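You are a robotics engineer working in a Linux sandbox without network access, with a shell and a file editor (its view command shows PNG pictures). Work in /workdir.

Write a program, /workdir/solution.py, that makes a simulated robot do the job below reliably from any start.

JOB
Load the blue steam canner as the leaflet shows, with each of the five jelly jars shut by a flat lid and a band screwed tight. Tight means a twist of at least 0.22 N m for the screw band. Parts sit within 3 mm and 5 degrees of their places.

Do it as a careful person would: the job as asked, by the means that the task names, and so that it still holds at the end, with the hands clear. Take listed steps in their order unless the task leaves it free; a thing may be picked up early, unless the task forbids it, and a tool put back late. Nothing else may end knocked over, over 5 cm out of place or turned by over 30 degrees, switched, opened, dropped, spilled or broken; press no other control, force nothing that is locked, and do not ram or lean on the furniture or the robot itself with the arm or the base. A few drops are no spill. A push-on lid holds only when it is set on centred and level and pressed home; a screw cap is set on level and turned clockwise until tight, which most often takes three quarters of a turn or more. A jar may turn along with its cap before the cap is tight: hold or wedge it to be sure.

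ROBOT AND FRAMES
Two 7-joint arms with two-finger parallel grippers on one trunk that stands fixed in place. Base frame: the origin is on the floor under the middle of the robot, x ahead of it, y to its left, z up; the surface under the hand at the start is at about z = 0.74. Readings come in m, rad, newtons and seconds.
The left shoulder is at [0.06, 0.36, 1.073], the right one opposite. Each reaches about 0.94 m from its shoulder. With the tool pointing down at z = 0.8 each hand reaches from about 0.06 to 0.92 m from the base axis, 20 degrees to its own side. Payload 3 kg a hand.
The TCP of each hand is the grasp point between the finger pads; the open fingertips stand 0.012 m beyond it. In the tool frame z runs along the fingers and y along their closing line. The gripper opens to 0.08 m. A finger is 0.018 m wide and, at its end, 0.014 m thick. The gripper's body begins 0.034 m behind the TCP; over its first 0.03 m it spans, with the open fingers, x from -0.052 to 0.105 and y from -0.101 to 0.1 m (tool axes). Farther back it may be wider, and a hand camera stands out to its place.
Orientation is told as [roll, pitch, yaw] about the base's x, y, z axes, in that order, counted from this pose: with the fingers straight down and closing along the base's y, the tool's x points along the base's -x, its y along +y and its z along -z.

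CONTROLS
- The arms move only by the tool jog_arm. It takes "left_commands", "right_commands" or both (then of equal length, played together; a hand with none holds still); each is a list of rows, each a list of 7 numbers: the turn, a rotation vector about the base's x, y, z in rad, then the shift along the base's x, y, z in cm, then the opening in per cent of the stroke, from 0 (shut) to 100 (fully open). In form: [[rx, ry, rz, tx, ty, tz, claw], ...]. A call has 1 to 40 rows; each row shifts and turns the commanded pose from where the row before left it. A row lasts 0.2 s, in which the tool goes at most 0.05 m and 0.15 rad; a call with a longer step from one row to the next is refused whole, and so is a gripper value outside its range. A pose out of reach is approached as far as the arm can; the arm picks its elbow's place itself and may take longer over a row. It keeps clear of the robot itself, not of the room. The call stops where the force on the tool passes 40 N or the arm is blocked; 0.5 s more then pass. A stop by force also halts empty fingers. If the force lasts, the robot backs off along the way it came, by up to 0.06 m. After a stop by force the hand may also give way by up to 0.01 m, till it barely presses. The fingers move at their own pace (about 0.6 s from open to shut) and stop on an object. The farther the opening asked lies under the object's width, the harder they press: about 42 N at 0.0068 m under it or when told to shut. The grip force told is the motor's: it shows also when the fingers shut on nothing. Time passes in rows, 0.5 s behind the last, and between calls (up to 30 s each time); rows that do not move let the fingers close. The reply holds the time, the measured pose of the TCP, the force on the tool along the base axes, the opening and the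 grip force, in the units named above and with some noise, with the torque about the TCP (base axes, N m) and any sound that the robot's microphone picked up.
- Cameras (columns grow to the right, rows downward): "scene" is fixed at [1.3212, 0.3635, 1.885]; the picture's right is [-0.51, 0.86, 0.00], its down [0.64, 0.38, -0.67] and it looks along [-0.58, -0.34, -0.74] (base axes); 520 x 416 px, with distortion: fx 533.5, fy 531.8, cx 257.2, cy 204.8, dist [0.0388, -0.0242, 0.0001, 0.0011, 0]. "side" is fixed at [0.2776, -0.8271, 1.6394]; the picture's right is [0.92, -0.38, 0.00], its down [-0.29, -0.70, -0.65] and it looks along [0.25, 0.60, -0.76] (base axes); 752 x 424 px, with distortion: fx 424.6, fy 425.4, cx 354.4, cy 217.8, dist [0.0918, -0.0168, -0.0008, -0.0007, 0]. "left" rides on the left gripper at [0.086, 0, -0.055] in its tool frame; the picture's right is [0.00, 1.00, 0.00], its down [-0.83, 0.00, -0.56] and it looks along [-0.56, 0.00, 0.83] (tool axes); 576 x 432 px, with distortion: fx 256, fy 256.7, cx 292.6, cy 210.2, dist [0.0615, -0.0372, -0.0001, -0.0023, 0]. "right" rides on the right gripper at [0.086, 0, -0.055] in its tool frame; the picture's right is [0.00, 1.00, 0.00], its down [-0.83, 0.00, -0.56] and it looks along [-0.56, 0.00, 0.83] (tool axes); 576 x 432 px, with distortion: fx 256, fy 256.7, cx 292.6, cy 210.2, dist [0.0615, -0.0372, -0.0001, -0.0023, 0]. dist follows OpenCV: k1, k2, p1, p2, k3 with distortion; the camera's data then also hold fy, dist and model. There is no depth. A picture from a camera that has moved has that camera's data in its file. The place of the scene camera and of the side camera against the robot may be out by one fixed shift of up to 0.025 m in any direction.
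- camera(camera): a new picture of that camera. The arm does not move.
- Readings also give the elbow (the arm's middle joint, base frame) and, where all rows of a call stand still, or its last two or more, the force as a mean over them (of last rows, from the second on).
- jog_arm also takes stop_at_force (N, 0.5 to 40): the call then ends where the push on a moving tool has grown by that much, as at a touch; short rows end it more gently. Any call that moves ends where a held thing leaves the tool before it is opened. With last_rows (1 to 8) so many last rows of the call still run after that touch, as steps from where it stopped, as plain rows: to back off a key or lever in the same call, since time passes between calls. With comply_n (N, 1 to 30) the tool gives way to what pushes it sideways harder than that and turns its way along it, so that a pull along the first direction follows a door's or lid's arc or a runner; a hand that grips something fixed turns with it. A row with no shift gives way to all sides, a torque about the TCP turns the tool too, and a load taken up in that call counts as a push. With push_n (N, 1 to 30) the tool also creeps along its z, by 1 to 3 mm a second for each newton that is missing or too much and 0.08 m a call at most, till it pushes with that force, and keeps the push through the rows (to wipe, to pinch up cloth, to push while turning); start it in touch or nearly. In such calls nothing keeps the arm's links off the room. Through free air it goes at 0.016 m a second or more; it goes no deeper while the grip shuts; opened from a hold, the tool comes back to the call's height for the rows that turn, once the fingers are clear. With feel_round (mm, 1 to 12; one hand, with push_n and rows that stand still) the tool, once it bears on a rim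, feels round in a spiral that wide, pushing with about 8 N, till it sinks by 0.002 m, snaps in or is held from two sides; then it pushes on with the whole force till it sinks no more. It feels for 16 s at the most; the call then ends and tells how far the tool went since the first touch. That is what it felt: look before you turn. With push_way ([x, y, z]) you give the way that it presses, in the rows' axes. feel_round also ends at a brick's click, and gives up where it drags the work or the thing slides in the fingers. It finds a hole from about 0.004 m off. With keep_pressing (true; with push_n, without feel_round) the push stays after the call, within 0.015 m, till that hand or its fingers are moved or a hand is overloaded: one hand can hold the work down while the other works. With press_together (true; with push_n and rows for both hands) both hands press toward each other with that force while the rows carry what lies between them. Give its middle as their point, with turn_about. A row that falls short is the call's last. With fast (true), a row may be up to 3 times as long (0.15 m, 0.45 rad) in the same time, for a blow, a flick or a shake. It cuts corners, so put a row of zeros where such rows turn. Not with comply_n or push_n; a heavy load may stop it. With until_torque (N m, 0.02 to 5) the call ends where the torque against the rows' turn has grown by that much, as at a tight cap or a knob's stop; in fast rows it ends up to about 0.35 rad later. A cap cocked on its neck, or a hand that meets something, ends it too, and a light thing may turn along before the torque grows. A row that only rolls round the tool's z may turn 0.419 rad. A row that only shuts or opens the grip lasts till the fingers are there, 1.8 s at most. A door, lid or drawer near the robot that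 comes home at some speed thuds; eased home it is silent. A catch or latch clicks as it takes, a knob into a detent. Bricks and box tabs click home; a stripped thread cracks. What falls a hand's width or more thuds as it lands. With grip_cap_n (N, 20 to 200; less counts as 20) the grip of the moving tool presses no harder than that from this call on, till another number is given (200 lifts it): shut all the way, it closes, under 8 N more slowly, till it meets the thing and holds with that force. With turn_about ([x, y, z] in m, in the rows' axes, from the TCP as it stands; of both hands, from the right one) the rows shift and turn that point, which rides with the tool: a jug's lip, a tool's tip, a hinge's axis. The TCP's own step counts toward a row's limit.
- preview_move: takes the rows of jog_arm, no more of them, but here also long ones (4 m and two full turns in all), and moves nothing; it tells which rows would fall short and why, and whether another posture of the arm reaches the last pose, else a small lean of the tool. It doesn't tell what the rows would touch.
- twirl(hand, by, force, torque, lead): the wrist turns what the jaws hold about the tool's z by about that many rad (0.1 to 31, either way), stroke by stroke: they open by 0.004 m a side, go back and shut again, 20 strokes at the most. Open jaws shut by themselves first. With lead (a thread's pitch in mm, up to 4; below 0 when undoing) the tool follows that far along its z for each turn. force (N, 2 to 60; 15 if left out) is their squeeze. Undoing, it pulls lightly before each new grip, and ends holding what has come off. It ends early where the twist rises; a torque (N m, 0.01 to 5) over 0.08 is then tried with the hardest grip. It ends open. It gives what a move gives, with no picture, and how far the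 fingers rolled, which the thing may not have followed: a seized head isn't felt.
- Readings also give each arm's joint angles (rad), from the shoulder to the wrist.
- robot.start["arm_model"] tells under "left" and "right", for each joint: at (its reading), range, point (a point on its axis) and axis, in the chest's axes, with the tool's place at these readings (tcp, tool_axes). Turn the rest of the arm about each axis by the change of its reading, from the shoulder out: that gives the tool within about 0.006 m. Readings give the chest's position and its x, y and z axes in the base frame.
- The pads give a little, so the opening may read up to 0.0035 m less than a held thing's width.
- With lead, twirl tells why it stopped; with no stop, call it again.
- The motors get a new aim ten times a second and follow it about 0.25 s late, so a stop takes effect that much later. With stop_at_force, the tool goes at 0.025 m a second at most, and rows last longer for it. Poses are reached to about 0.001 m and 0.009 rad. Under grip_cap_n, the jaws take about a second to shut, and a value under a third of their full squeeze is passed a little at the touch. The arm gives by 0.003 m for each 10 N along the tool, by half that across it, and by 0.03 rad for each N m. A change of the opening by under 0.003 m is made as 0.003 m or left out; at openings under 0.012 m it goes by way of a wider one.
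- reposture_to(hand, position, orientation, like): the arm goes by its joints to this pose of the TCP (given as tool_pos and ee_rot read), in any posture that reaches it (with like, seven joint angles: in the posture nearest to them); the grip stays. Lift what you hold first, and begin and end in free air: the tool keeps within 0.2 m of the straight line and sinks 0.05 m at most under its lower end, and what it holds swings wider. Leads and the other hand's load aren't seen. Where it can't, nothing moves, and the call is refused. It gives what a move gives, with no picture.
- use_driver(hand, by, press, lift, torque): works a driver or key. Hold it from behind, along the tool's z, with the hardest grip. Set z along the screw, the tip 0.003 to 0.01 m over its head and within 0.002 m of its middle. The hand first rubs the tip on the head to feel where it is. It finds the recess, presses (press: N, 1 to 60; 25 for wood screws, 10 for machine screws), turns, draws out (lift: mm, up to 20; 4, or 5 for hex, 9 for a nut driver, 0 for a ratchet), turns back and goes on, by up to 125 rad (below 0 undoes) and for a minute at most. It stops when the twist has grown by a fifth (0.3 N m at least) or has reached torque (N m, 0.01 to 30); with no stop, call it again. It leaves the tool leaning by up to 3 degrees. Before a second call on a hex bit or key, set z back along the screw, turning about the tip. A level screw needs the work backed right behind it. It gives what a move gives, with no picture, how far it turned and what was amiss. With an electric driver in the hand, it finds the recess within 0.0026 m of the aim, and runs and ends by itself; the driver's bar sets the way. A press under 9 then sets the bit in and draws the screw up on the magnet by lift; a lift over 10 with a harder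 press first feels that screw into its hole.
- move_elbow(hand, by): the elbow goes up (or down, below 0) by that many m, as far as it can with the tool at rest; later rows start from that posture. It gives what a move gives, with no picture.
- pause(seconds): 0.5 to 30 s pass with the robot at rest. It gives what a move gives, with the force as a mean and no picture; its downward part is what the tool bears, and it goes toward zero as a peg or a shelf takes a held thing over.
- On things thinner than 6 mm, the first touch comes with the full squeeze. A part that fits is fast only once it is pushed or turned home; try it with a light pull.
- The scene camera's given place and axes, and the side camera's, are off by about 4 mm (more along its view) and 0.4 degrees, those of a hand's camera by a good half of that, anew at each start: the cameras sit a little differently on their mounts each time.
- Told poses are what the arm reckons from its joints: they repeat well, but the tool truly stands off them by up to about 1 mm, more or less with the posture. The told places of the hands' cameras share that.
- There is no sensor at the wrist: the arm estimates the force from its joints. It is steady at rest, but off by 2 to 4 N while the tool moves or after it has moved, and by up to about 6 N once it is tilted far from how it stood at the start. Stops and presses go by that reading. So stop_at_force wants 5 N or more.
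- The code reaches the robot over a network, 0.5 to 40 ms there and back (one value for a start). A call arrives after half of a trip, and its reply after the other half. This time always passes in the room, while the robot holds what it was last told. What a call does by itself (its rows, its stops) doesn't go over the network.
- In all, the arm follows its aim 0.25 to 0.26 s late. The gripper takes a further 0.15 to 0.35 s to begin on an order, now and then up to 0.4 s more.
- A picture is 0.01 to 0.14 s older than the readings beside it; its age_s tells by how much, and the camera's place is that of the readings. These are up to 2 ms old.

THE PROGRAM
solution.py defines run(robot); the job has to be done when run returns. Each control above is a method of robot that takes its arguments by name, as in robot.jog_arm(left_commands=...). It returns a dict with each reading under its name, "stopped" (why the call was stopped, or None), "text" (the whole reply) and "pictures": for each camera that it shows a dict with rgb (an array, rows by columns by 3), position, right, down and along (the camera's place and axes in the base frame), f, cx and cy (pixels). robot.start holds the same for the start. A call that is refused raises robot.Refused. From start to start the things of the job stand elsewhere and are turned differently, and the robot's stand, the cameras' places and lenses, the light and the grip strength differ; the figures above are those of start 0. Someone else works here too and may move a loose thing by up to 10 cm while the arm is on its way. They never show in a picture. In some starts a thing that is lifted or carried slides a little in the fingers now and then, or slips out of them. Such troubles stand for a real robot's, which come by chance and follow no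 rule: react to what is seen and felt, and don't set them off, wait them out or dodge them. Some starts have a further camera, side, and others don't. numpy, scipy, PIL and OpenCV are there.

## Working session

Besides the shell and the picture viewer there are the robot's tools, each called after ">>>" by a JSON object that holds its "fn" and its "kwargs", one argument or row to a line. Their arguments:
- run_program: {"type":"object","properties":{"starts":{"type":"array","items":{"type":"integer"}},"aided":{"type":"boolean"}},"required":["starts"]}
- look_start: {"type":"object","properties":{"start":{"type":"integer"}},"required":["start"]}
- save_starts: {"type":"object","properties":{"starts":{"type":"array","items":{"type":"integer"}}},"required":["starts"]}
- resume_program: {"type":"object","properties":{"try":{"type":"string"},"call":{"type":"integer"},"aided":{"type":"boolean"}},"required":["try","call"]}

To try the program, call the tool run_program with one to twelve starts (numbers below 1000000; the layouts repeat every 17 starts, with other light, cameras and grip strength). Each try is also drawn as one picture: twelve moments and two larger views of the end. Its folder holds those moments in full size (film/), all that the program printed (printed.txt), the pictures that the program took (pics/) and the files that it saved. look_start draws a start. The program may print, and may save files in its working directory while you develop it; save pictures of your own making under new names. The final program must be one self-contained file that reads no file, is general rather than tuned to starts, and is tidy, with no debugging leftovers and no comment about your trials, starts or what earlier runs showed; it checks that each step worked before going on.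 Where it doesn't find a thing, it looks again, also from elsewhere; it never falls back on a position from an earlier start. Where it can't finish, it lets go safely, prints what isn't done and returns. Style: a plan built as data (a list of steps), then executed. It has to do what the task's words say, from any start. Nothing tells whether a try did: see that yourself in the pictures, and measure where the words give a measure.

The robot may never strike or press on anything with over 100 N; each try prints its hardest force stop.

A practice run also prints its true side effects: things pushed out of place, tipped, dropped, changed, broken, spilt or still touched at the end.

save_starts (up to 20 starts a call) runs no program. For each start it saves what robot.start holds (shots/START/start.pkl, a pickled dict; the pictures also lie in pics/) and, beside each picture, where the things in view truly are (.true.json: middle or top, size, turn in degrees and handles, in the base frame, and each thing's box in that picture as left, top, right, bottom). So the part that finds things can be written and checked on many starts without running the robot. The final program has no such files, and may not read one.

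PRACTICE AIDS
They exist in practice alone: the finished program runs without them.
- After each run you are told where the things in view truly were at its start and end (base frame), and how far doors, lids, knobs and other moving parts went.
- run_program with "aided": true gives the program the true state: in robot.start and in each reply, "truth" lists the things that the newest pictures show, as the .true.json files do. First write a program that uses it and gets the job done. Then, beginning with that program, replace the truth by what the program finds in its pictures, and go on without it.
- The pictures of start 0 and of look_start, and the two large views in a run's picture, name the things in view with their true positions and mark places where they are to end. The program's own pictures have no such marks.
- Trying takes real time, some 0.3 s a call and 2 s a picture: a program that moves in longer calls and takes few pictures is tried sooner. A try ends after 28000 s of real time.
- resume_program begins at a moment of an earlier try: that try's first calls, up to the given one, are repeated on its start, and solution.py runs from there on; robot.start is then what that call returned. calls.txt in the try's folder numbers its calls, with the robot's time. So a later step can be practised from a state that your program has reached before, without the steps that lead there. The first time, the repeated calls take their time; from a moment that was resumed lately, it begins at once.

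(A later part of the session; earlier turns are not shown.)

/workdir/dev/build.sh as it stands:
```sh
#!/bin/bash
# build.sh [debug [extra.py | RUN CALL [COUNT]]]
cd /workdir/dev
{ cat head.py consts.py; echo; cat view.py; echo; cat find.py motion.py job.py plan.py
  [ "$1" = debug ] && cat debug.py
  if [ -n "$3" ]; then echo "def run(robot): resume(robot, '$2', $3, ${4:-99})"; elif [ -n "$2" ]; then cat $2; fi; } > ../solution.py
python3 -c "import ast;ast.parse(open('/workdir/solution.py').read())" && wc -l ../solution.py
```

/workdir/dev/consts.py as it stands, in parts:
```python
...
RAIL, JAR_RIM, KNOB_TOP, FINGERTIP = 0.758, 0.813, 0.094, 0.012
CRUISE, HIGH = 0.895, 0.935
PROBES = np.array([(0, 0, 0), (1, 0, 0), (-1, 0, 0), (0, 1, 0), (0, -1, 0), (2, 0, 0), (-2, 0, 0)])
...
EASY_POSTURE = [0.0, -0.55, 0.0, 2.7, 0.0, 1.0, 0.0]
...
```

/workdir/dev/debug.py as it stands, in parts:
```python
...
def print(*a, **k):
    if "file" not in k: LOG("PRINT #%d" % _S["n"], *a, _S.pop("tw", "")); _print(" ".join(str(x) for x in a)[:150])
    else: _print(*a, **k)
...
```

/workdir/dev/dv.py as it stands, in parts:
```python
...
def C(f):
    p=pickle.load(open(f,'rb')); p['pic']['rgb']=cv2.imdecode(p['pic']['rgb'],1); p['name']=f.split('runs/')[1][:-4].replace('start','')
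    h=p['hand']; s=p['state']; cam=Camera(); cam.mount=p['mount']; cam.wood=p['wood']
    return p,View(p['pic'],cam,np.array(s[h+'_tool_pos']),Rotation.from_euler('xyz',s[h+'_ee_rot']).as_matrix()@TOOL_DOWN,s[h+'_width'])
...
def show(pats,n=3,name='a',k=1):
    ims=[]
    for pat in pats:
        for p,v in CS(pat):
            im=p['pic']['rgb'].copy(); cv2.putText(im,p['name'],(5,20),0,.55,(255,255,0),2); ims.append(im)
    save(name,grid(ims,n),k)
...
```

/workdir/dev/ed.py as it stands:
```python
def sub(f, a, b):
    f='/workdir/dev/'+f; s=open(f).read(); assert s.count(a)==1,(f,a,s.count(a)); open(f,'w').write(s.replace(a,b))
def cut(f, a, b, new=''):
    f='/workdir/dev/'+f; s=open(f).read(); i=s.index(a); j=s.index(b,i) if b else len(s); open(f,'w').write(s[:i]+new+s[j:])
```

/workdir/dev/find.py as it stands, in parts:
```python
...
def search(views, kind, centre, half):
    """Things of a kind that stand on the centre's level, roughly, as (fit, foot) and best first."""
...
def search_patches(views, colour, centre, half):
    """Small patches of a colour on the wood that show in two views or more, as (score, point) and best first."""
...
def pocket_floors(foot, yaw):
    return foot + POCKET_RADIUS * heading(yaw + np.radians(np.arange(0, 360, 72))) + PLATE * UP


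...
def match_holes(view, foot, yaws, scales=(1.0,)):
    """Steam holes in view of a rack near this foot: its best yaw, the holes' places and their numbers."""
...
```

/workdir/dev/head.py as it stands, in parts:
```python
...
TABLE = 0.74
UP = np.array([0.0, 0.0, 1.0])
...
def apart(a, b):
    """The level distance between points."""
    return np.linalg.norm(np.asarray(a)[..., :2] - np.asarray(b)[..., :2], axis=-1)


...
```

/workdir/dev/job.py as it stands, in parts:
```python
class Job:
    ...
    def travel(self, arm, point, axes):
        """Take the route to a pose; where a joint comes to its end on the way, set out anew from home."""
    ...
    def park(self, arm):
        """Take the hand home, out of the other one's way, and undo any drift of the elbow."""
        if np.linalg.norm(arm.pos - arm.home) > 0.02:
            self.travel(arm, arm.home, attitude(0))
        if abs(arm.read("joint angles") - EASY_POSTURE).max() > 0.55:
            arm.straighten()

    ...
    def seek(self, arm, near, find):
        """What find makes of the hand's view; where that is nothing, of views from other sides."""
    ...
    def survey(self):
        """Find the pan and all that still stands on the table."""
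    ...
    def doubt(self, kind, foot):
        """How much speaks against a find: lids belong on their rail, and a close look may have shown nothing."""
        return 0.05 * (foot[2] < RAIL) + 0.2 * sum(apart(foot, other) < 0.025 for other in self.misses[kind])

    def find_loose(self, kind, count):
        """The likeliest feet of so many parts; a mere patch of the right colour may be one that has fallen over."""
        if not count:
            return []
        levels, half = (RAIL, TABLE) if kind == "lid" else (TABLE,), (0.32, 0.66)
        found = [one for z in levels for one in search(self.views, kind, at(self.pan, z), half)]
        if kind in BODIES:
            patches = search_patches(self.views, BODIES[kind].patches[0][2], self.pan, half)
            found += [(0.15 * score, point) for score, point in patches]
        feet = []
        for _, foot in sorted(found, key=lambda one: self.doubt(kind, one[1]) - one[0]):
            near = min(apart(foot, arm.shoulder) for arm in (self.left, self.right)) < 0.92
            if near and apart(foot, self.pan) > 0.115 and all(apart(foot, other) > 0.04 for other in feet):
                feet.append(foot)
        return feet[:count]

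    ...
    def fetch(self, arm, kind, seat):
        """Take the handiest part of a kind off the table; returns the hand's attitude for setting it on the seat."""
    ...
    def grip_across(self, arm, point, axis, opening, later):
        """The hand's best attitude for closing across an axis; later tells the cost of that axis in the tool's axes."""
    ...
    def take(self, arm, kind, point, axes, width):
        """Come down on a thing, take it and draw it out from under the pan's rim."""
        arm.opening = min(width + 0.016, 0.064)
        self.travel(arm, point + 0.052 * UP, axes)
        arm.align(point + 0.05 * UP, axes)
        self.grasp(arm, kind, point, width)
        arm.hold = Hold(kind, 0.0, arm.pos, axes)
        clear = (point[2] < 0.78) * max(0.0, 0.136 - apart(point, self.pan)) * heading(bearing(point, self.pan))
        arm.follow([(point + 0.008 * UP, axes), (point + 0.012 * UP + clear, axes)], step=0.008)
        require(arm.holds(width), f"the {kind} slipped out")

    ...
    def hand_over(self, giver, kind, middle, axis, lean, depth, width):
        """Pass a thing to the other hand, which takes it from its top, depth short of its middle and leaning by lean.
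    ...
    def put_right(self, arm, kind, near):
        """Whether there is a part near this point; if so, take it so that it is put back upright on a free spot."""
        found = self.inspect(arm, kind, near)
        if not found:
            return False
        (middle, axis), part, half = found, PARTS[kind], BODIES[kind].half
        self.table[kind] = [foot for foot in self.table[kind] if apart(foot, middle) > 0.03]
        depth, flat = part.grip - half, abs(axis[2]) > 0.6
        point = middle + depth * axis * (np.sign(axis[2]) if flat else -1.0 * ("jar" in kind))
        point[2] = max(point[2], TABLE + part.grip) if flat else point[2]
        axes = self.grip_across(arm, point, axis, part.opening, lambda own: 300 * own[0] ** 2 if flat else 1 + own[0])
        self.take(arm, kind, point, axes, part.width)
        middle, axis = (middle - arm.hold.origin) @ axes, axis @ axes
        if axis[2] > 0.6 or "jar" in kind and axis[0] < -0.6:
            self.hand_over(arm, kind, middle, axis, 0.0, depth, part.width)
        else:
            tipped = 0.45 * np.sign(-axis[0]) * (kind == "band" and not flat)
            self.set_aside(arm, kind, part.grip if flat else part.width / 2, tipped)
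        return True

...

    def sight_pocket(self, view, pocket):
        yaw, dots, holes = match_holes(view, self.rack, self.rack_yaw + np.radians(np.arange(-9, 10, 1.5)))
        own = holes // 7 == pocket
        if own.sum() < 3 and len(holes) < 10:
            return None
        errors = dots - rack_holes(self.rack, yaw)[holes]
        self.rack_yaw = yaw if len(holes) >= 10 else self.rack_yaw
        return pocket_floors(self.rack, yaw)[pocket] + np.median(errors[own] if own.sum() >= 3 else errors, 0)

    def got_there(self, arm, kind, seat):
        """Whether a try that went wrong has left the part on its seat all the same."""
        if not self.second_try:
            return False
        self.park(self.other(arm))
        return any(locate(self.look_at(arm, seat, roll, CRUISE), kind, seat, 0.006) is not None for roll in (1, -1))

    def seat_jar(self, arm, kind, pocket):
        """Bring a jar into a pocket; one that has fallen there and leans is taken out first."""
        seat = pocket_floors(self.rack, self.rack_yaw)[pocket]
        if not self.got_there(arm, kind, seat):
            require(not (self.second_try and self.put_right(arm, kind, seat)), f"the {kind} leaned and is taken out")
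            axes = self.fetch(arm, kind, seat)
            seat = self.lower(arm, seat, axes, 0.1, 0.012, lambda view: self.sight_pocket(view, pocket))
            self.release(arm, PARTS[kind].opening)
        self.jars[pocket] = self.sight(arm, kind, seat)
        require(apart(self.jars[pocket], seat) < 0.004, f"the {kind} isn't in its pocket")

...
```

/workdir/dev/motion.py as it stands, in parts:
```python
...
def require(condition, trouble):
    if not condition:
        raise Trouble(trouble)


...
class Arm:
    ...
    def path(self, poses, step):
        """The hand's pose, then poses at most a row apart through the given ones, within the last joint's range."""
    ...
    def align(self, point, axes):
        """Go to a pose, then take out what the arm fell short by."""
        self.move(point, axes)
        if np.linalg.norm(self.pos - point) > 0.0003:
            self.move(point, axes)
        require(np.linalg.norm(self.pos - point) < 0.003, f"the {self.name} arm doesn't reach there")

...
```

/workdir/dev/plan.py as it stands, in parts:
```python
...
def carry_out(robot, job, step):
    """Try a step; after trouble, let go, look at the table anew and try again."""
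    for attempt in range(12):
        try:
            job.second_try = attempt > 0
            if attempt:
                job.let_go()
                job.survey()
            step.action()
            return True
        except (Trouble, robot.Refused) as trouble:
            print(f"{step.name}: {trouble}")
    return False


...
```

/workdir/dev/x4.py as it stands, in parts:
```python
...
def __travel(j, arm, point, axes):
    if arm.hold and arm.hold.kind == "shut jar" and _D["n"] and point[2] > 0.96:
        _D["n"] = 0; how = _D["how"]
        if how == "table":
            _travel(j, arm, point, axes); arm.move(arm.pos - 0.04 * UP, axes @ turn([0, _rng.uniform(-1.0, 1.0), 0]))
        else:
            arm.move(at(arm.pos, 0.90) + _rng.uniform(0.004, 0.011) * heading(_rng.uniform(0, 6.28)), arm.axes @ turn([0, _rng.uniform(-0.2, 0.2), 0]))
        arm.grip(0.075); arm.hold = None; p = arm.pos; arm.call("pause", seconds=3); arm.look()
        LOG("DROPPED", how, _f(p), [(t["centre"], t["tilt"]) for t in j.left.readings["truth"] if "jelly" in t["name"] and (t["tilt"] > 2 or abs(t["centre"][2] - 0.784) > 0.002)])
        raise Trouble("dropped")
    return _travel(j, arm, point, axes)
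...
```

>>> {"fn": "resume_program", "kwargs": {
  "try": "038_start76",
  "call": 298,
  "aided": true
}}

```text
start 76: the program ran to its end; ended at 1461 s after 395 calls; force stops 0; side effects: none; picture: runs/041_start76/film.png
truly, at the start (base frame, m): canner pan middle [0.71, -0.09, 0.759], turned -90.0 degrees; jar rack middle [0.758, -0.427, 0.771], turned -90.0 degrees; small jelly jar middle [0.551, 0.333, 0.769], turned 127.0 degrees; flat sealing lid middle [0.515, -0.247, 0.76], turned -92.0 degrees; small jelly jar middle [0.528, 0.246, 0.769], turned -71.0 degrees; flat sealing lid middle [0.514, -0.31, 0.76], turned -92.0 degrees; small jelly jar middle [0.554, 0.158, 0.769], turned 36.0 degrees; flat sealing lid middle [0.512, -0.372, 0.76], turned -92.0 degrees; small jelly jar middle [0.501, -0.027, 0.769], turned -81.0 degrees; flat sealing lid middle [0.51, -0.435, 0.76], turned -92.0 degrees; small jelly jar middle [0.721, 0.073, 0.769], turned 145.0 degrees; flat sealing lid middle [0.509, -0.498, 0.76], turned -92.0 degrees; glass canner dome middle [0.806, 0.285, 0.787], turned 150.0 degrees; dial thermometer middle [0.848, -0.283, 0.763], turned 148.0 degrees; screw band middle [0.595, -0.23, 0.746], turned -90.0 degrees; screw band middle [0.592, -0.306, 0.746], turned -87.0 degrees
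truly, at the end (base frame, m): canner pan middle [0.71, -0.09, 0.759], turned -90.0 degrees; jar rack middle [0.711, -0.089, 0.775], turned -36.0 degrees; small jelly jar middle [0.747, -0.139, 0.784], turned 167.0 degrees; flat sealing lid middle [0.711, -0.03, 0.813], turned -170.0 degrees; small jelly jar middle [0.712, -0.03, 0.784], turned -43.0 degrees; flat sealing lid middle [0.678, -0.138, 0.813], turned -128.0 degrees; small jelly jar middle [0.677, -0.138, 0.784], turned 100.0 degrees; flat sealing lid middle [0.747, -0.14, 0.813], turned -55.0 degrees; small jelly jar middle [0.654, -0.071, 0.784], turned -13.0 degrees; flat sealing lid middle [0.654, -0.071, 0.813], turned 161.0 degrees; small jelly jar middle [0.533, -0.132, 0.772], turned -5.0 degrees; flat sealing lid middle [0.532, -0.132, 0.743], turned 146.0 degrees; glass canner dome middle [0.806, 0.285, 0.787], turned 150.0 degrees; dial thermometer middle [0.848, -0.283, 0.763], turned 148.0 degrees; screw band middle [0.595, -0.23, 0.746], turned -90.0 degrees; screw band middle [0.592, -0.306, 0.746], turned -87.0 degrees
band 1 tight: dropped
band 1 tight: the right hand has no room or reach there
band 1 tight: the right hand has no room or reach there
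band 1 tight: the right hand has no room or reach there
band 1 tight: the right hand has no room or reach there
band 1 tight: the right hand has no room or reach there
band 1 tight: the right hand has no room or reach there
band 1 tight: the right hand has no room or reach there
band 1 tight: the right hand has no room or reach there
band 1 tight: the right hand has no room or reach there
band 1 tight: the right hand has no room or reach there
band 1 tight: the right hand has no room or reach there
```

```bash
cd /workdir/dev; grep -e DROP -e find_body -e "shut jar 1" -e choose -e locate -e PRINT /workdir/runs/041_start76/log.txt | sed -e 's/  */ /g' | cut -c1-200 | head -16; ls /workdir/runs/041_start76/*inspect* | head -9 | xargs -n1 basename | tr '\n' ' '; python3 - <<'EOF'
from dv import *
fs=sorted(glob.glob('/workdir/runs/041_start76/*inspect*'))
show([f.split('runs/')[1][:-4] for f in fs[5:9]],2)
EOF
```

```text
 508.4 #298 choose [right [[ 0.7684 -0.0724 0.818 ]] [ 0.7684 -0.0724 0.818 ] 0.0580 0.0000] -> [0 A(0.31,-0.00) A(0.31,-0.00)] 
 512.7 #300 locate shut jar [ 0.7693 -0.0711] moved [0.9 1.3] fit 0.50 err [ 0.3 -0.1] z0.755 tilt 0
 514.2 #302 locate shut jar [ 0.769 -0.0711] moved [-0.2 0. ] fit 0.56 err [ 0. -0.1] z0.755 tilt 0
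 532.3 DROPPED table [ 0.5394 -0.0001 0.9273] [([0.533, -0.132, 0.772], 180)]
 532.3 PRINT #313 band 1 tight: dropped 
 563.3 #331 find_loose [shut jar 1] -> [[ 0.5723 -0.3964 0.74 ]] 
 574.5 #334 locate shut jar NONE near [ 0.7675 -0.0722 0.755 ] true [0.712, -0.03] z0.755 yaw -43 tilt 0
 579.7 #336 locate shut jar NONE near [ 0.7675 -0.0722 0.755 ] true [0.712, -0.03] z0.755 yaw -43 tilt 0
 602.6 #346 find_body shut jar 0.20 [ 0.7325 -0.035 0.7855] tilt 48.8 true [0.712, -0.03, 0.784] tilt 0
 602.6 PRINT #346 band 1 tight: the right hand has no room or reach there 
 647.6 #365 find_loose [shut jar 1] -> [[ 0.5723 -0.3964 0.74 ]] 
 658.6 #368 locate shut jar NONE near [ 0.7675 -0.0722 0.755 ] true [0.712, -0.03] z0.755 yaw -43 tilt 0
 663.8 #370 locate shut jar NONE near [ 0.7675 -0.0722 0.755 ] true [0.712, -0.03] z0.755 yaw -43 tilt 0
 686.6 #380 find_body shut jar 0.20 [ 0.7313 -0.035 0.7862] tilt 49.1 true [0.712, -0.03, 0.784] tilt 0
 686.6 PRINT #380 band 1 tight: the right hand has no room or reach there 
 731.2 #399 find_loose [shut jar 1] -> [[ 0.5723 -0.3964 0.74 ]] 
c0338_band-1-t_inspect.pkl c0340_band-1-t_inspect.pkl c0342_band-1-t_inspect.pkl c0344_band-1-t_inspect.pkl c0346_band-1-t_inspect.pkl c0372_band-1-t_inspect.pkl c0374_band-1-t_inspect.pkl c0376_band-1-t_inspect.pkl c0378_band-1-t_inspect.pkl 
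```

View /workdir/v/a.png

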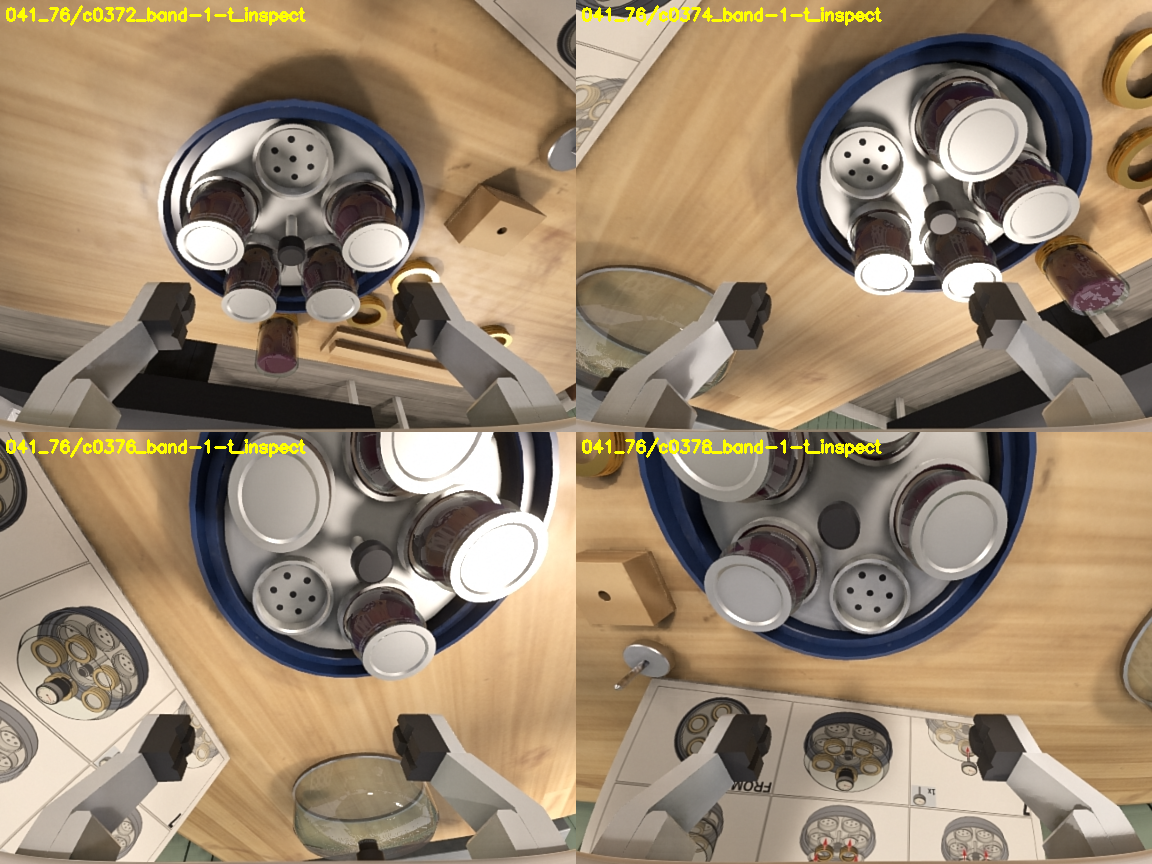

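```bash
cd /workdir/dev; cat > /tmp/e5.py <<'EOF'
import sys; sys.path.insert(0, '/workdir/dev')
from ed import *
sub('job.py', '''        feet = []
        for _, foot in sorted(found, key=lambda one: self.doubt(kind, one[1]) - one[0]):
            near = min(apart(foot, arm.shoulder) for arm in (self.left, self.right)) < 0.92
            if near and apart(foot, self.pan) > 0.115 and all(apart(foot, other) > 0.04 for other in feet):
''', '''        feet, alike = [], self.table["band"] if kind == "shut jar" else []
        for _, foot in sorted(found, key=lambda one: self.doubt(kind, one[1]) - one[0]):
            near = min(apart(foot, arm.shoulder) for arm in (self.left, self.right)) < 0.92
            if near and apart(foot, self.pan) > 0.115 and all(apart(foot, other) > 0.04 for other in feet + alike):
''')
sub('job.py', '''    def sight_pocket(self, view, pocket):
        yaw, dots, holes = match_holes(view, self.rack, self.rack_yaw + np.radians(np.arange(-9, 10, 1.5)))
''', '''    def sight_pocket(self, view, pocket):
        """The middle of a pocket's floor, going by the steam holes in view, or None."""
        yaw, dots, holes = match_holes(view, self.rack, self.rack_yaw + RACK_PLAY)
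''')
sub('consts.py', '''EASY_POSTURE''', '''RACK_PLAY = np.radians(np.arange(-9, 10, 1.5))
EASY_POSTURE''')
cut('job.py', '''    def seat_jar(self''', '''            axes = self.fetch(arm, kind, seat)''', '''    def clear_pocket(self, arm, kind, pocket, seat):
        """Check that a pocket's floor shows; if not, take out the jar that has fallen there."""

        def floor(view):
            holes = match_holes(view, self.rack, self.rack_yaw + RACK_PLAY)[2]
            return seat if sum(holes // 7 == pocket) >= 5 else None

        if self.seek(arm, seat, floor) is None:
            require(not self.put_right(arm, kind, seat), f"the {kind} leaned in the rack and is taken out")

    def seat_jar(self, arm, kind, pocket):
        """Bring a jar from the table into a pocket."""
        seat = pocket_floors(self.rack, self.rack_yaw)[pocket]
        if not self.got_there(arm, kind, seat):
            if self.second_try:
                self.clear_pocket(arm, kind, pocket, seat)
''')
EOF
python3 /tmp/e5.py; cat > t35.py <<'EOF'
from dv import *
P=[C(f) for f in sorted(glob.glob('/workdir/runs/041_start76/*survey.pkl'))[:6]]; V=[v for p,v in P]; pan=np.array([.71,-.09,.74])
print([(round(s,2),f.round(3)) for s,f in search(V,'shut jar',pan,(.32,.66))[:5]])
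print([(round(s,2),f.round(3)) for s,f in search(V,'band',pan,(.32,.66))[:7]])
print([(round(s,2),f.round(3)) for s,f in search_patches(V,'jelly',pan,(.32,.66))[:7]])
EOF
python3 t35.py | sed -e 's/np.float64//g; s/array//g'; ./build.sh debug x4.py
```

```text
[((0.14), ([ 0.572, -0.396,  0.74 ]))]
[((0.34), ([ 0.668, -0.254,  0.74 ])), ((0.31), ([ 0.594, -0.23 ,  0.74 ])), ((0.31), ([ 0.596, -0.424,  0.74 ])), ((0.31), ([ 0.59 , -0.306,  0.74 ]))]
[(np.float32(0.66), ([ 0.542, -0.122,  0.74 ])), (np.float32(0.48), ([ 0.648, -0.01 ,  0.74 ])), (np.float32(0.48), ([ 0.614, -0.118,  0.74 ])), (np.float32(0.45), ([ 0.72 , -0.192,  0.74 ])), (np.float32(0.41), ([ 0.794, -0.172,  0.74 ])), (np.float32(0.27), ([ 0.834, -0.062,  0.74 ])), (np.float32(0.19), ([ 0.87, -0.75,  0.74]))]
1564 ../solution.py
```

>>> {"fn": "resume_program", "kwargs": {
  "try": "038_start76",
  "call": 298,
  "aided": true
}}

```text
start 76: the program ran to its end; ended at 1997 s after 676 calls; force stops 0; side effects: none; picture: runs/042_start76/film.png
truly, at the start (base frame, m): canner pan middle [0.71, -0.09, 0.759], turned -90.0 degrees; jar rack middle [0.758, -0.427, 0.771], turned -90.0 degrees; small jelly jar middle [0.551, 0.333, 0.769], turned 127.0 degrees; flat sealing lid middle [0.515, -0.247, 0.76], turned -92.0 degrees; small jelly jar middle [0.528, 0.246, 0.769], turned -71.0 degrees; flat sealing lid middle [0.514, -0.31, 0.76], turned -92.0 degrees; small jelly jar middle [0.554, 0.158, 0.769], turned 36.0 degrees; flat sealing lid middle [0.512, -0.372, 0.76], turned -92.0 degrees; small jelly jar middle [0.501, -0.027, 0.769], turned -81.0 degrees; flat sealing lid middle [0.51, -0.435, 0.76], turned -92.0 degrees; small jelly jar middle [0.721, 0.073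, 0.769], turned 145.0 degrees; flat sealing lid middle [0.509, -0.498, 0.76], turned -92.0 degrees; glass canner dome middle [0.806, 0.285, 0.787], turned 150.0 degrees; dial thermometer middle [0.848, -0.283, 0.763], turned 148.0 degrees; screw band middle [0.595, -0.23, 0.746], turned -90.0 degrees; screw band middle [0.592, -0.306, 0.746], turned -87.0 degrees
truly, at the end (base frame, m): canner pan middle [0.71, -0.09, 0.759], turned -90.0 degrees; jar rack middle [0.711, -0.09, 0.775], turned -36.0 degrees; small jelly jar middle [0.747, -0.139, 0.784], turned 168.0 degrees; flat sealing lid middle [0.679, -0.018, 0.791], turned -172.0 degrees; small jelly jar middle [0.706, -0.028, 0.785], turned -102.0 degrees; flat sealing lid middle [0.678, -0.138, 0.813], turned -128.0 degrees; small jelly jar middle [0.677, -0.138, 0.784], turned 100.0 degrees; flat sealing lid middle [0.747, -0.14, 0.813], turned -55.0 degrees; small jelly jar middle [0.654, -0.072, 0.784], turned -12.0 degrees; flat sealing lid middle [0.654, -0.071, 0.813], turned 161.0 degrees; small jelly jar middle [0.769, -0.072, 0.784], turned 64.0 degrees; flat sealing lid middle [0.769, -0.072, 0.813], turned -88.0 degrees; glass canner dome middle [0.806, 0.285, 0.787], turned 150.0 degrees; dial thermometer middle [0.848, -0.283, 0.763], turned 148.0 degrees; screw band middle [0.595, -0.23, 0.746], turned -90.0 degrees; screw band middle [0.592, -0.306, 0.746], turned -87.0 degrees
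band 1 tight: dropped
band 1 tight: the shut jar isn't where it was
band 1 tight: the shut jar isn't where it was
band 2 tight: dropped
band 2 tight: the right hand has no room or reach there
band 2 tight: the right hand has no room or reach there
band 2 tight: the right hand has no room or reach there
band 2 tight: the right hand has no room or reach there
band 2 tight: the right hand has no room or reach there
band 2 tight: the right hand has no room or reach there
band 2 tight: the right hand has no room or reach there
band 2 tight: the right hand has no room or reach there
band 2 tight: the right hand has no room or reach there
band 2 tight: the right hand has no room or reach there
band 2 tight: the right hand has no room or reach there
```

```bash
cd /workdir/dev; grep -e DROP -e find_body -e "shut jar 1" -e gauge -e SOUND -e PRINT /workdir/runs/042_start76/log.txt | sed -e 's/  */ /g' | cut -c1-170 | head -50
```

```text
 528.7 SOUND ['heard: thud']
 532.2 DROPPED table [ 0.5403 -0.0004 0.9274] [([0.537, -0.076, 0.766], 90)]
 532.2 PRINT #313 band 1 tight: dropped 
 563.1 #331 find_loose [shut jar 1] -> [[ 0.5503 -0.0604 0.74 ]] 
 614.6 #351 find_body shut jar 0.41 [ 0.5371 -0.0769 0.7653] tilt 88.6 true [0.537, -0.076, 0.766] tilt 90
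 631.5 PRINT #357 band 1 tight: the shut jar isn't where it was 
 673.7 #378 find_loose [shut jar 1] -> [[0.5123 0.0496 0.74 ]] 
 719.1 #398 find_body shut jar 0.46 [0.5016 0.0394 0.7656] tilt 89.3 true [0.502, 0.04, 0.766] tilt 90
 764.1 #414 gauge [-0.0214 -0. 0.0001] [-0.9999 0. -0.013 ] -> [-0.0194 -0. -0.0014] [-1. -0.0049 -0.0002] [ 0.54 -0.0024 0.8949] tilt 45.4 true [0.54, -0.001, 0.895] til
 773.1 PRINT #420 band 1 tight: the shut jar isn't where it was 
 829.4 #444 find_loose [shut jar 1] -> [[0.5303 0.0596 0.74 ]] 
1002.4 DROPPED pocket [ 0.7188 -0.0216 0.9003] [([0.706, -0.028, 0.785], 78)]
1002.4 PRINT #539 band 2 tight: dropped 
1033.6 #557 find_loose [shut jar 1] -> [[ 0.7923 -0.1724 0.74 ]] 
1078.7 #577 find_body shut jar 0.38 [ 0.7053 -0.0276 0.785 ] tilt 77.1 true [0.706, -0.028, 0.785] tilt 78
1078.7 PRINT #577 band 2 tight: the right hand has no room or reach there 
1123.9 #596 find_loose [shut jar 1] -> [[ 0.7943 -0.1724 0.74 ]] 
1169.0 #616 find_body shut jar 0.36 [ 0.7053 -0.0276 0.785 ] tilt 77.1 true [0.706, -0.028, 0.785] tilt 78
1169.0 PRINT #616 band 2 tight: the right hand has no room or reach there 
1214.3 #635 find_loose [shut jar 1] -> [[ 0.7923 -0.1724 0.74 ]] 
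1259.4 #655 find_body shut jar 0.36 [ 0.7053 -0.0279 0.785 ] tilt 76.9 true [0.706, -0.028, 0.785] tilt 78
1259.4 PRINT #655 band 2 tight: the right hand has no room or reach there 
1303.2 #674 find_loose [shut jar 1] -> [[ 0.7923 -0.1724 0.74 ]] 
1348.3 #694 find_body shut jar 0.35 [ 0.7053 -0.0279 0.7852] tilt 76.9 true [0.706, -0.028, 0.785] tilt 78
1348.3 PRINT #694 band 2 tight: the right hand has no room or reach there 
1393.5 #713 find_loose [shut jar 1] -> [[ 0.8603 -0.7504 0.74 ]] 
1440.3 #734 find_body shut jar 0.37 [ 0.7053 -0.0279 0.785 ] tilt 77.1 true [0.706, -0.028, 0.785] tilt 78
1440.3 PRINT #734 band 2 tight: the right hand has no room or reach there 
1485.9 #753 find_loose [shut jar 1] -> [[ 0.8343 -0.1044 0.74 ]] 
1531.0 #773 find_body shut jar 0.37 [ 0.7053 -0.0279 0.785 ] tilt 77.3 true [0.706, -0.028, 0.785] tilt 78
1531.0 PRINT #773 band 2 tight: the right hand has no room or reach there 
1574.6 #792 find_loose [shut jar 1] -> [[ 0.8263 -0.1024 0.74 ]] 
1619.8 #812 find_body shut jar 0.37 [ 0.7053 -0.0279 0.7852] tilt 77.1 true [0.706, -0.028, 0.785] tilt 78
1619.8 PRINT #812 band 2 tight: the right hand has no room or reach there 
1664.8 #831 find_loose [shut jar 1] -> [[ 0.8603 -0.7504 0.74 ]] 
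1709.8 #851 find_body shut jar 0.36 [ 0.705 -0.0279 0.785 ] tilt 76.9 true [0.706, -0.028, 0.785] tilt 78
1709.8 PRINT #851 band 2 tight: the right hand has no room or reach there 
1753.9 #870 find_loose [shut jar 1] -> [[ 0.8263 -0.0984 0.74 ]] 
1798.7 #890 find_body shut jar 0.36 [ 0.7053 -0.0276 0.785 ] tilt 77.1 true [0.706, -0.028, 0.785] tilt 78
1798.7 PRINT #890 band 2 tight: the right hand has no room or reach there 
1842.5 #909 find_loose [shut jar 1] -> [[ 0.8263 -0.0964 0.74 ]] 
1888.5 #930 find_body shut jar 0.37 [ 0.7053 -0.0281 0.7852] tilt 77.3 true [0.706, -0.028, 0.785] tilt 78
1888.5 PRINT #930 band 2 tight: the right hand has no room or reach there 
1932.4 #949 find_loose [shut jar 1] -> [[ 0.8563 -0.7504 0.74 ]] 
1977.5 #969 find_body shut jar 0.36 [ 0.7053 -0.0279 0.785 ] tilt 77.1 true [0.706, -0.028, 0.785] tilt 78
1977.5 PRINT #969 band 2 tight: the right hand has no room or reach there 
```

```bash
cd /workdir/dev; cat > /tmp/e6.py <<'EOF'
import sys; sys.path.insert(0, '/workdir/dev')
from ed import *
cut('job.py', '''        depth, flat = part.grip - half, abs(axis[2]) > 0.6''', '''            self.hand_over(arm, kind, middle, axis, 0.0''', '''        depth, flat, in_rack = part.grip - half, abs(axis[2]) > 0.6, apart(middle, self.pan) < 0.1
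        point = middle + depth * axis * (np.sign(axis[2]) if flat else -1.0 * ("jar" in kind and not in_rack))
        point[2] = max(point[2], OVER_PAN * in_rack, TABLE + part.grip * flat)
        axes = self.grip_across(arm, point, axis, part.opening, lambda own: 300 * own[0] ** 2 if flat else 1 + own[0])
        self.take(arm, kind, point, axes, part.width)
        middle, axis = (middle - arm.hold.origin) @ axes, axis @ axes
        if not in_rack and (axis[2] > 0.6 or "jar" in kind and axis[0] < -0.6):
''')
sub('consts.py', 'CRUISE, HIGH = 0.895, 0.935', 'OVER_PAN, CRUISE, HIGH = 0.792, 0.895, 0.935')
sub('job.py', '''        self.travel(arm, point + 0.052 * UP, axes)
        arm.align(point + 0.05 * UP, axes)''', '''        self.travel(arm, point + 0.052 * UP, axes)
        arm.align(point + 0.05 * UP, axes)''')
EOF
python3 /tmp/e6.py;  sed -e "s/FOLDER/'038_start76'/; s/CALL/298/; s/SEED/2/; s/HOWS/('pocket','pocket','pocket','pocket','pocket')/" xdrop2.py > x4.py; sed -i 's/range(12)/range(12)/' plan.py; ./build.sh debug x4.py; sed -i 's/for attempt in range(12)/for attempt in range(7)/' ../solution.py
```

```text
1564 ../solution.py
```

>>> {"fn": "resume_program", "kwargs": {
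  "try": "038_start76",
  "call": 298,
  "aided": true
}}

```text
start 76: the program ran to its end; ended at 1194 s after 296 calls; force stops 0; side effects: none; picture: runs/043_start76/film.png
truly, at the start (base frame, m): canner pan middle [0.71, -0.09, 0.759], turned -90.0 degrees; jar rack middle [0.758, -0.427, 0.771], turned -90.0 degrees; small jelly jar middle [0.551, 0.333, 0.769], turned 127.0 degrees; flat sealing lid middle [0.515, -0.247, 0.76], turned -92.0 degrees; small jelly jar middle [0.528, 0.246, 0.769], turned -71.0 degrees; flat sealing lid middle [0.514, -0.31, 0.76], turned -92.0 degrees; small jelly jar middle [0.554, 0.158, 0.769], turned 36.0 degrees; flat sealing lid middle [0.512, -0.372, 0.76], turned -92.0 degrees; small jelly jar middle [0.501, -0.027, 0.769], turned -81.0 degrees; flat sealing lid middle [0.51, -0.435, 0.76], turned -92.0 degrees; small jelly jar middle [0.721, 0.073, 0.769], turned 145.0 degrees; flat sealing lid middle [0.509, -0.498, 0.76], turned -92.0 degrees; glass canner dome middle [0.806, 0.285, 0.787], turned 150.0 degrees; dial thermometer middle [0.848, -0.283, 0.763], turned 148.0 degrees; screw band middle [0.595, -0.23, 0.746], turned -90.0 degrees; screw band middle [0.592, -0.306, 0.746], turned -87.0 degrees
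truly, at the end (base frame, m): canner pan middle [0.71, -0.09, 0.759], turned -90.0 degrees; jar rack middle [0.711, -0.089, 0.775], turned -36.0 degrees; small jelly jar middle [0.746, -0.139, 0.784], turned 169.0 degrees; flat sealing lid middle [0.711, -0.03, 0.813], turned -170.0 degrees; small jelly jar middle [0.712, -0.03, 0.784], turned -43.0 degrees; flat sealing lid middle [0.677, -0.138, 0.813], turned -128.0 degrees; small jelly jar middle [0.677, -0.138, 0.784], turned 100.0 degrees; flat sealing lid middle [0.746, -0.139, 0.813], turned -55.0 degrees; small jelly jar middle [0.654, -0.071, 0.784], turned -13.0 degrees; flat sealing lid middle [0.654, -0.071, 0.813], turned 161.0 degrees; small jelly jar middle [0.532, 0.06, 0.769], turned 18.0 degrees; flat sealing lid middle [0.531, 0.06, 0.798], turned -134.0 degrees; glass canner dome middle [0.806, 0.285, 0.787], turned 150.0 degrees; dial thermometer middle [0.848, -0.283, 0.763], turned 148.0 degrees; screw band middle [0.595, -0.23, 0.746], turned -90.0 degrees; screw band middle [0.592, -0.306, 0.746], turned -87.0 degrees
band 1 tight: dropped
band 1 tight: the hand met something on its way to the shut jar
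band 1 tight: the right hand has no room or reach there
band 1 tight: the hand met something on its way to the shut jar
band 1 tight: the right hand has no room or reach there
band 1 tight: the shut jar leaned in the rack and is taken out
band 1 tight: the shut jar isn't where it was
```

```bash
cd /workdir/dev; grep -e DROP -e find_body -e gauge -e PRINT /workdir/runs/043_start76/log.txt | sed -e 's/  */ /g' | cut -c1-140 | head -40
```

```text
 528.1 DROPPED pocket [ 0.7689 -0.0658 0.9 ] [([0.773, -0.076, 0.786], 77)]
 528.1 PRINT #312 band 1 tight: dropped 
 607.6 #350 find_body shut jar 0.34 [ 0.7733 -0.076 0.785 ] tilt 77.5 true [0.773, -0.076, 0.786] tilt 77
 632.3 PRINT #354 band 1 tight: the hand met something on its way to the shut jar 
 712.8 #392 find_body shut jar 0.34 [ 0.7733 -0.076 0.7852] tilt 77.8 true [0.773, -0.076, 0.786] tilt 78
 712.8 PRINT #392 band 1 tight: the right hand has no room or reach there 
 804.6 #431 find_body shut jar 0.33 [ 0.7733 -0.0757 0.7855] tilt 78.3 true [0.773, -0.076, 0.786] tilt 78
 823.2 PRINT #435 band 1 tight: the hand met something on its way to the shut jar 
 903.9 #474 find_body shut jar 0.30 [ 0.7718 -0.0745 0.7872] tilt 82.6 true [0.773, -0.076, 0.785] tilt 78
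 903.9 PRINT #474 band 1 tight: the right hand has no room or reach there 
 996.4 #514 find_body shut jar 0.35 [ 0.7733 -0.0762 0.7852] tilt 77.9 true [0.773, -0.076, 0.785] tilt 78
1021.1 PRINT #520 band 1 tight: the shut jar leaned in the rack and is taken out 
1113.3 #561 find_body shut jar 0.45 [0.5306 0.0599 0.7655] tilt 89.1 true [0.53, 0.06, 0.766] tilt 90
1151.9 #578 gauge [-0.0208 -0.0004 0.0001] [-0.9999 -0. -0.0158] -> [-0.0194 0.0006 0.0005] [-0.9976 0.012 0.0681] [ 0.5389 -0.0006 0.8937] 
1161.0 PRINT #584 band 1 tight: the shut jar isn't where it was 
```

```bash
cd /workdir/dev; grep -e grip_across -e "stop_at_force" -e " grasp" /workdir/runs/043_start76/log.txt | sed -e 's/  */ /g' -e 's/stopped in row.*//' | cut -c1-190 | head -12; python3 - <<'EOF'
from dv import *
fs=sorted(glob.glob('/workdir/runs/043_start76/*inspect*'))
show([f.split('runs/')[1][:-4] for f in fs[1:4:2]],2)
EOF
```

```text
 520.6 #307 grasp [right band [ 0.7694 -0.0712 0.818 ] 0.0500] -> at [ 0.7698 -0.0715 0.8179] w 0.0502 true [0.595, -0.23] z0.740 yaw -90 tilt 0
 607.6 #350 grip_across [right [ 0.7733 -0.076 0.792 ] [ 0.6572 -0.7219 0.2166] 0.0620 _] -> A(2.31,-0.14) 
 632.3 #354 right jog_arm {'stop_at_force': 7} [ 0.7735 -0.0754 0.807 ] yaw 2.30 F [-1.1 2.7 1.2] T [-0.29 -0.04 -0.11] w 0.0640 
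 804.6 #431 grip_across [right [ 0.7733 -0.0757 0.792 ] [ 0.6571 -0.726 0.203 ] 0.0620 _] -> A(-0.84,0.10) 
 823.2 #435 right jog_arm {'stop_at_force': 7} [ 0.7734 -0.0753 0.8069] yaw -0.83 F [-0.4 1. 1.9] T [-0.29 0. -0.23] w 0.0640 
 996.4 #514 grip_across [right [ 0.7733 -0.0762 0.792 ] [ 0.6537 -0.7271 0.2099] 0.0620 _] -> A(-0.84,0.10) 
1019.5 #519 grasp [right shut jar [ 0.7733 -0.0762 0.792 ] 0.0510] -> at [ 0.7732 -0.0751 0.792 ] w 0.0509 true [0.773, -0.076] z0.744 yaw -120 tilt 78
1033.9 #524 right jog_arm {'stop_at_force': 7} [0.5297 0.06 0.775 ] yaw 0.61 F [-1.5 0.6 2.9] T [-0.4 -0.05 -0.17] w 0.0506 
1113.3 #561 grip_across [right [0.5133 0.048 0.7652] [0.8238 0.5667 0.0158] 0.0620 _] -> A(0.60,-0.00) 
1125.6 #566 grasp [right shut jar [0.5133 0.048 0.7652] 0.0510] -> at [0.5132 0.0484 0.7656] w 0.0509 true [0.53, 0.06] z0.729 yaw -55 tilt 90
1157.8 #582 grasp [left shut jar [0.5391 0.0142 0.9087] 0.0510] -> at [0.5393 0.0134 0.9088] w 0.0512 true [0.539, 0.001] z0.847 yaw 45 tilt 49
1185.8 #591 left jog_arm {'stop_at_force': 7} [0.5308 0.0594 0.7908] yaw -2.25 F [-1.3 0.9 1. ] T [ 0.02 -0.2 0.2 ] w 0.0512 
```

View /workdir/v/a.png

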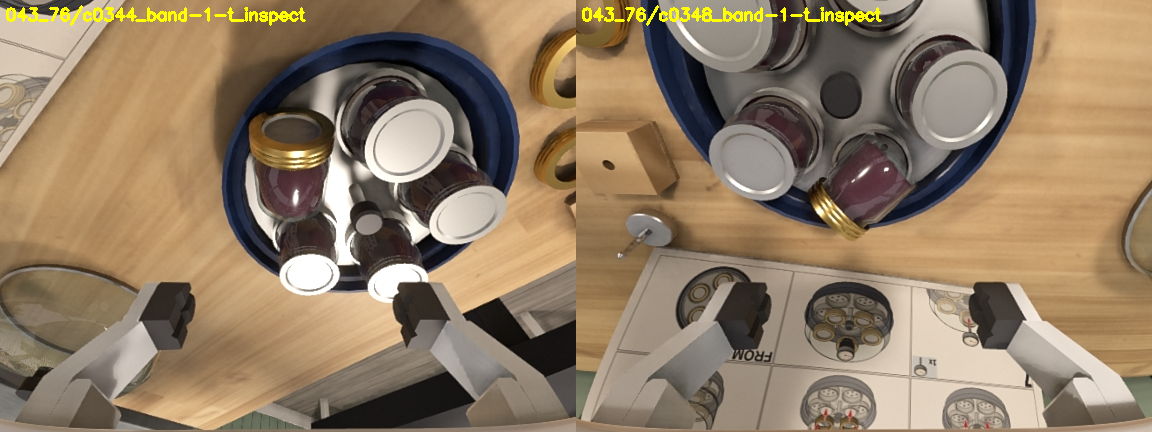

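```bash
cd /workdir/dev; cat > /tmp/e7.py <<'EOF'
import sys; sys.path.insert(0, '/workdir/dev')
from ed import *
sub('job.py', 'arm.opening = min(width + 0.016, 0.064)', 'arm.opening = min(width + 0.016, 0.059)')
sub('job.py', 'axes = self.grip_across(arm, point, axis, part.opening, lambda', 'axes = self.grip_across(arm, point, axis, 0.059, lambda')
EOF
python3 /tmp/e7.py; sed -i 's/_rng.uniform(0.004, 0.011)/_rng.uniform(0.001, 0.006)/; s/_rng.uniform(-0.2, 0.2)/_rng.uniform(-0.1, 0.1)/' xdrop2.py; sed -e "s/FOLDER/'038_start76'/; s/CALL/298/; s/SEED/3/; s/HOWS/('pocket','pocket','table','pocket','pocket')/" xdrop2.py > x4.py; ./build.sh debug x4.py
```

```text
1564 ../solution.py
```

>>> {"fn": "resume_program", "kwargs": {
  "try": "038_start76",
  "call": 298,
  "aided": true
}}

```text
start 76: the program ran to its end; ended at 1663 s after 605 calls; force stops 0; side effects: none; picture: runs/044_start76/film.png
truly, at the start (base frame, m): canner pan middle [0.71, -0.09, 0.759], turned -90.0 degrees; jar rack middle [0.758, -0.427, 0.771], turned -90.0 degrees; small jelly jar middle [0.551, 0.333, 0.769], turned 127.0 degrees; flat sealing lid middle [0.515, -0.247, 0.76], turned -92.0 degrees; small jelly jar middle [0.528, 0.246, 0.769], turned -71.0 degrees; flat sealing lid middle [0.514, -0.31, 0.76], turned -92.0 degrees; small jelly jar middle [0.554, 0.158, 0.769], turned 36.0 degrees; flat sealing lid middle [0.512, -0.372, 0.76], turned -92.0 degrees; small jelly jar middle [0.501, -0.027, 0.769], turned -81.0 degrees; flat sealing lid middle [0.51, -0.435, 0.76], turned -92.0 degrees; small jelly jar middle [0.721, 0.073, 0.769], turned 145.0 degrees; flat sealing lid middle [0.509, -0.498, 0.76], turned -92.0 degrees; glass canner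 dome middle [0.806, 0.285, 0.787], turned 150.0 degrees; dial thermometer middle [0.848, -0.283, 0.763], turned 148.0 degrees; screw band middle [0.595, -0.23, 0.746], turned -90.0 degrees; screw band middle [0.592, -0.306, 0.746], turned -87.0 degrees
truly, at the end (base frame, m): canner pan middle [0.71, -0.09, 0.759], turned -90.0 degrees; jar rack middle [0.711, -0.09, 0.775], turned -36.0 degrees; small jelly jar middle [0.746, -0.139, 0.784], turned -122.0 degrees; flat sealing lid middle [0.711, -0.03, 0.813], turned 125.0 degrees; small jelly jar middle [0.712, -0.03, 0.784], turned -103.0 degrees; flat sealing lid middle [0.677, -0.139, 0.813], turned -138.0 degrees; small jelly jar middle [0.677, -0.139, 0.784], turned 93.0 degrees; flat sealing lid middle [0.745, -0.138, 0.813], turned 15.0 degrees; small jelly jar middle [0.654, -0.072, 0.784], turned -6.0 degrees; flat sealing lid middle [0.654, -0.072, 0.813], turned 153.0 degrees; small jelly jar middle [0.769, -0.071, 0.784], turned -77.0 degrees; flat sealing lid middle [0.769, -0.071, 0.813], turned 132.0 degrees; glass canner dome middle [0.806, 0.285, 0.787], turned 150.0 degrees; dial thermometer middle [0.848, -0.283, 0.763], turned 148.0 degrees; screw band middle [0.746, -0.139, 0.81], turned 56.0 degrees; screw band middle [0.654, -0.072, 0.81], turned -20.0 degrees
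band 1 tight: dropped
band 1 tight: the right arm was stopped in row 5 (right hand): the held thing left the tool; the commanded pose is now the measured one
band 2 tight: dropped
band 3 tight: dropped
band 3 tight: the shut jar isn't where it was
band 3 tight: the shut jar isn't where it was
band 4 tight: dropped
band 5 tight: dropped
```

```bash
cd /workdir/dev; grep -e DROP -e find_body -e PRINT /workdir/runs/044_start76/log.txt | sed -e 's/  */ /g' | cut -c1-140 | head -40
```

```text
 528.1 DROPPED pocket [ 0.7701 -0.0698 0.9001] []
 528.1 PRINT #312 band 1 tight: dropped 
 585.0 PRINT #344 band 1 tight: the right arm was stopped in row 5 (right hand): the held thing left the tool; the commanded pose is now the
 757.2 DROPPED pocket [ 0.7146 -0.0276 0.8998] []
 757.2 PRINT #436 band 2 tight: dropped 
 929.6 DROPPED table [ 0.5398 -0.0001 0.9272] [([0.529, 0.177, 0.765], 90)]
 929.6 PRINT #528 band 3 tight: dropped 
1005.6 #566 find_body shut jar 0.44 [0.5286 0.1766 0.7656] tilt 89.5 true [0.529, 0.177, 0.765] tilt 90
1022.1 PRINT #572 band 3 tight: the shut jar isn't where it was 
1115.3 #614 find_body shut jar 0.45 [0.5138 0.0474 0.7649] tilt 87.5 true [0.515, 0.048, 0.765] tilt 90
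1167.9 PRINT #635 band 3 tight: the shut jar isn't where it was 
1389.7 DROPPED pocket [ 0.6548 -0.0729 0.9002] []
1389.7 PRINT #754 band 4 tight: dropped 
1562.8 DROPPED pocket [ 0.6736 -0.1389 0.9002] []
1562.8 PRINT #846 band 5 tight: dropped 
```

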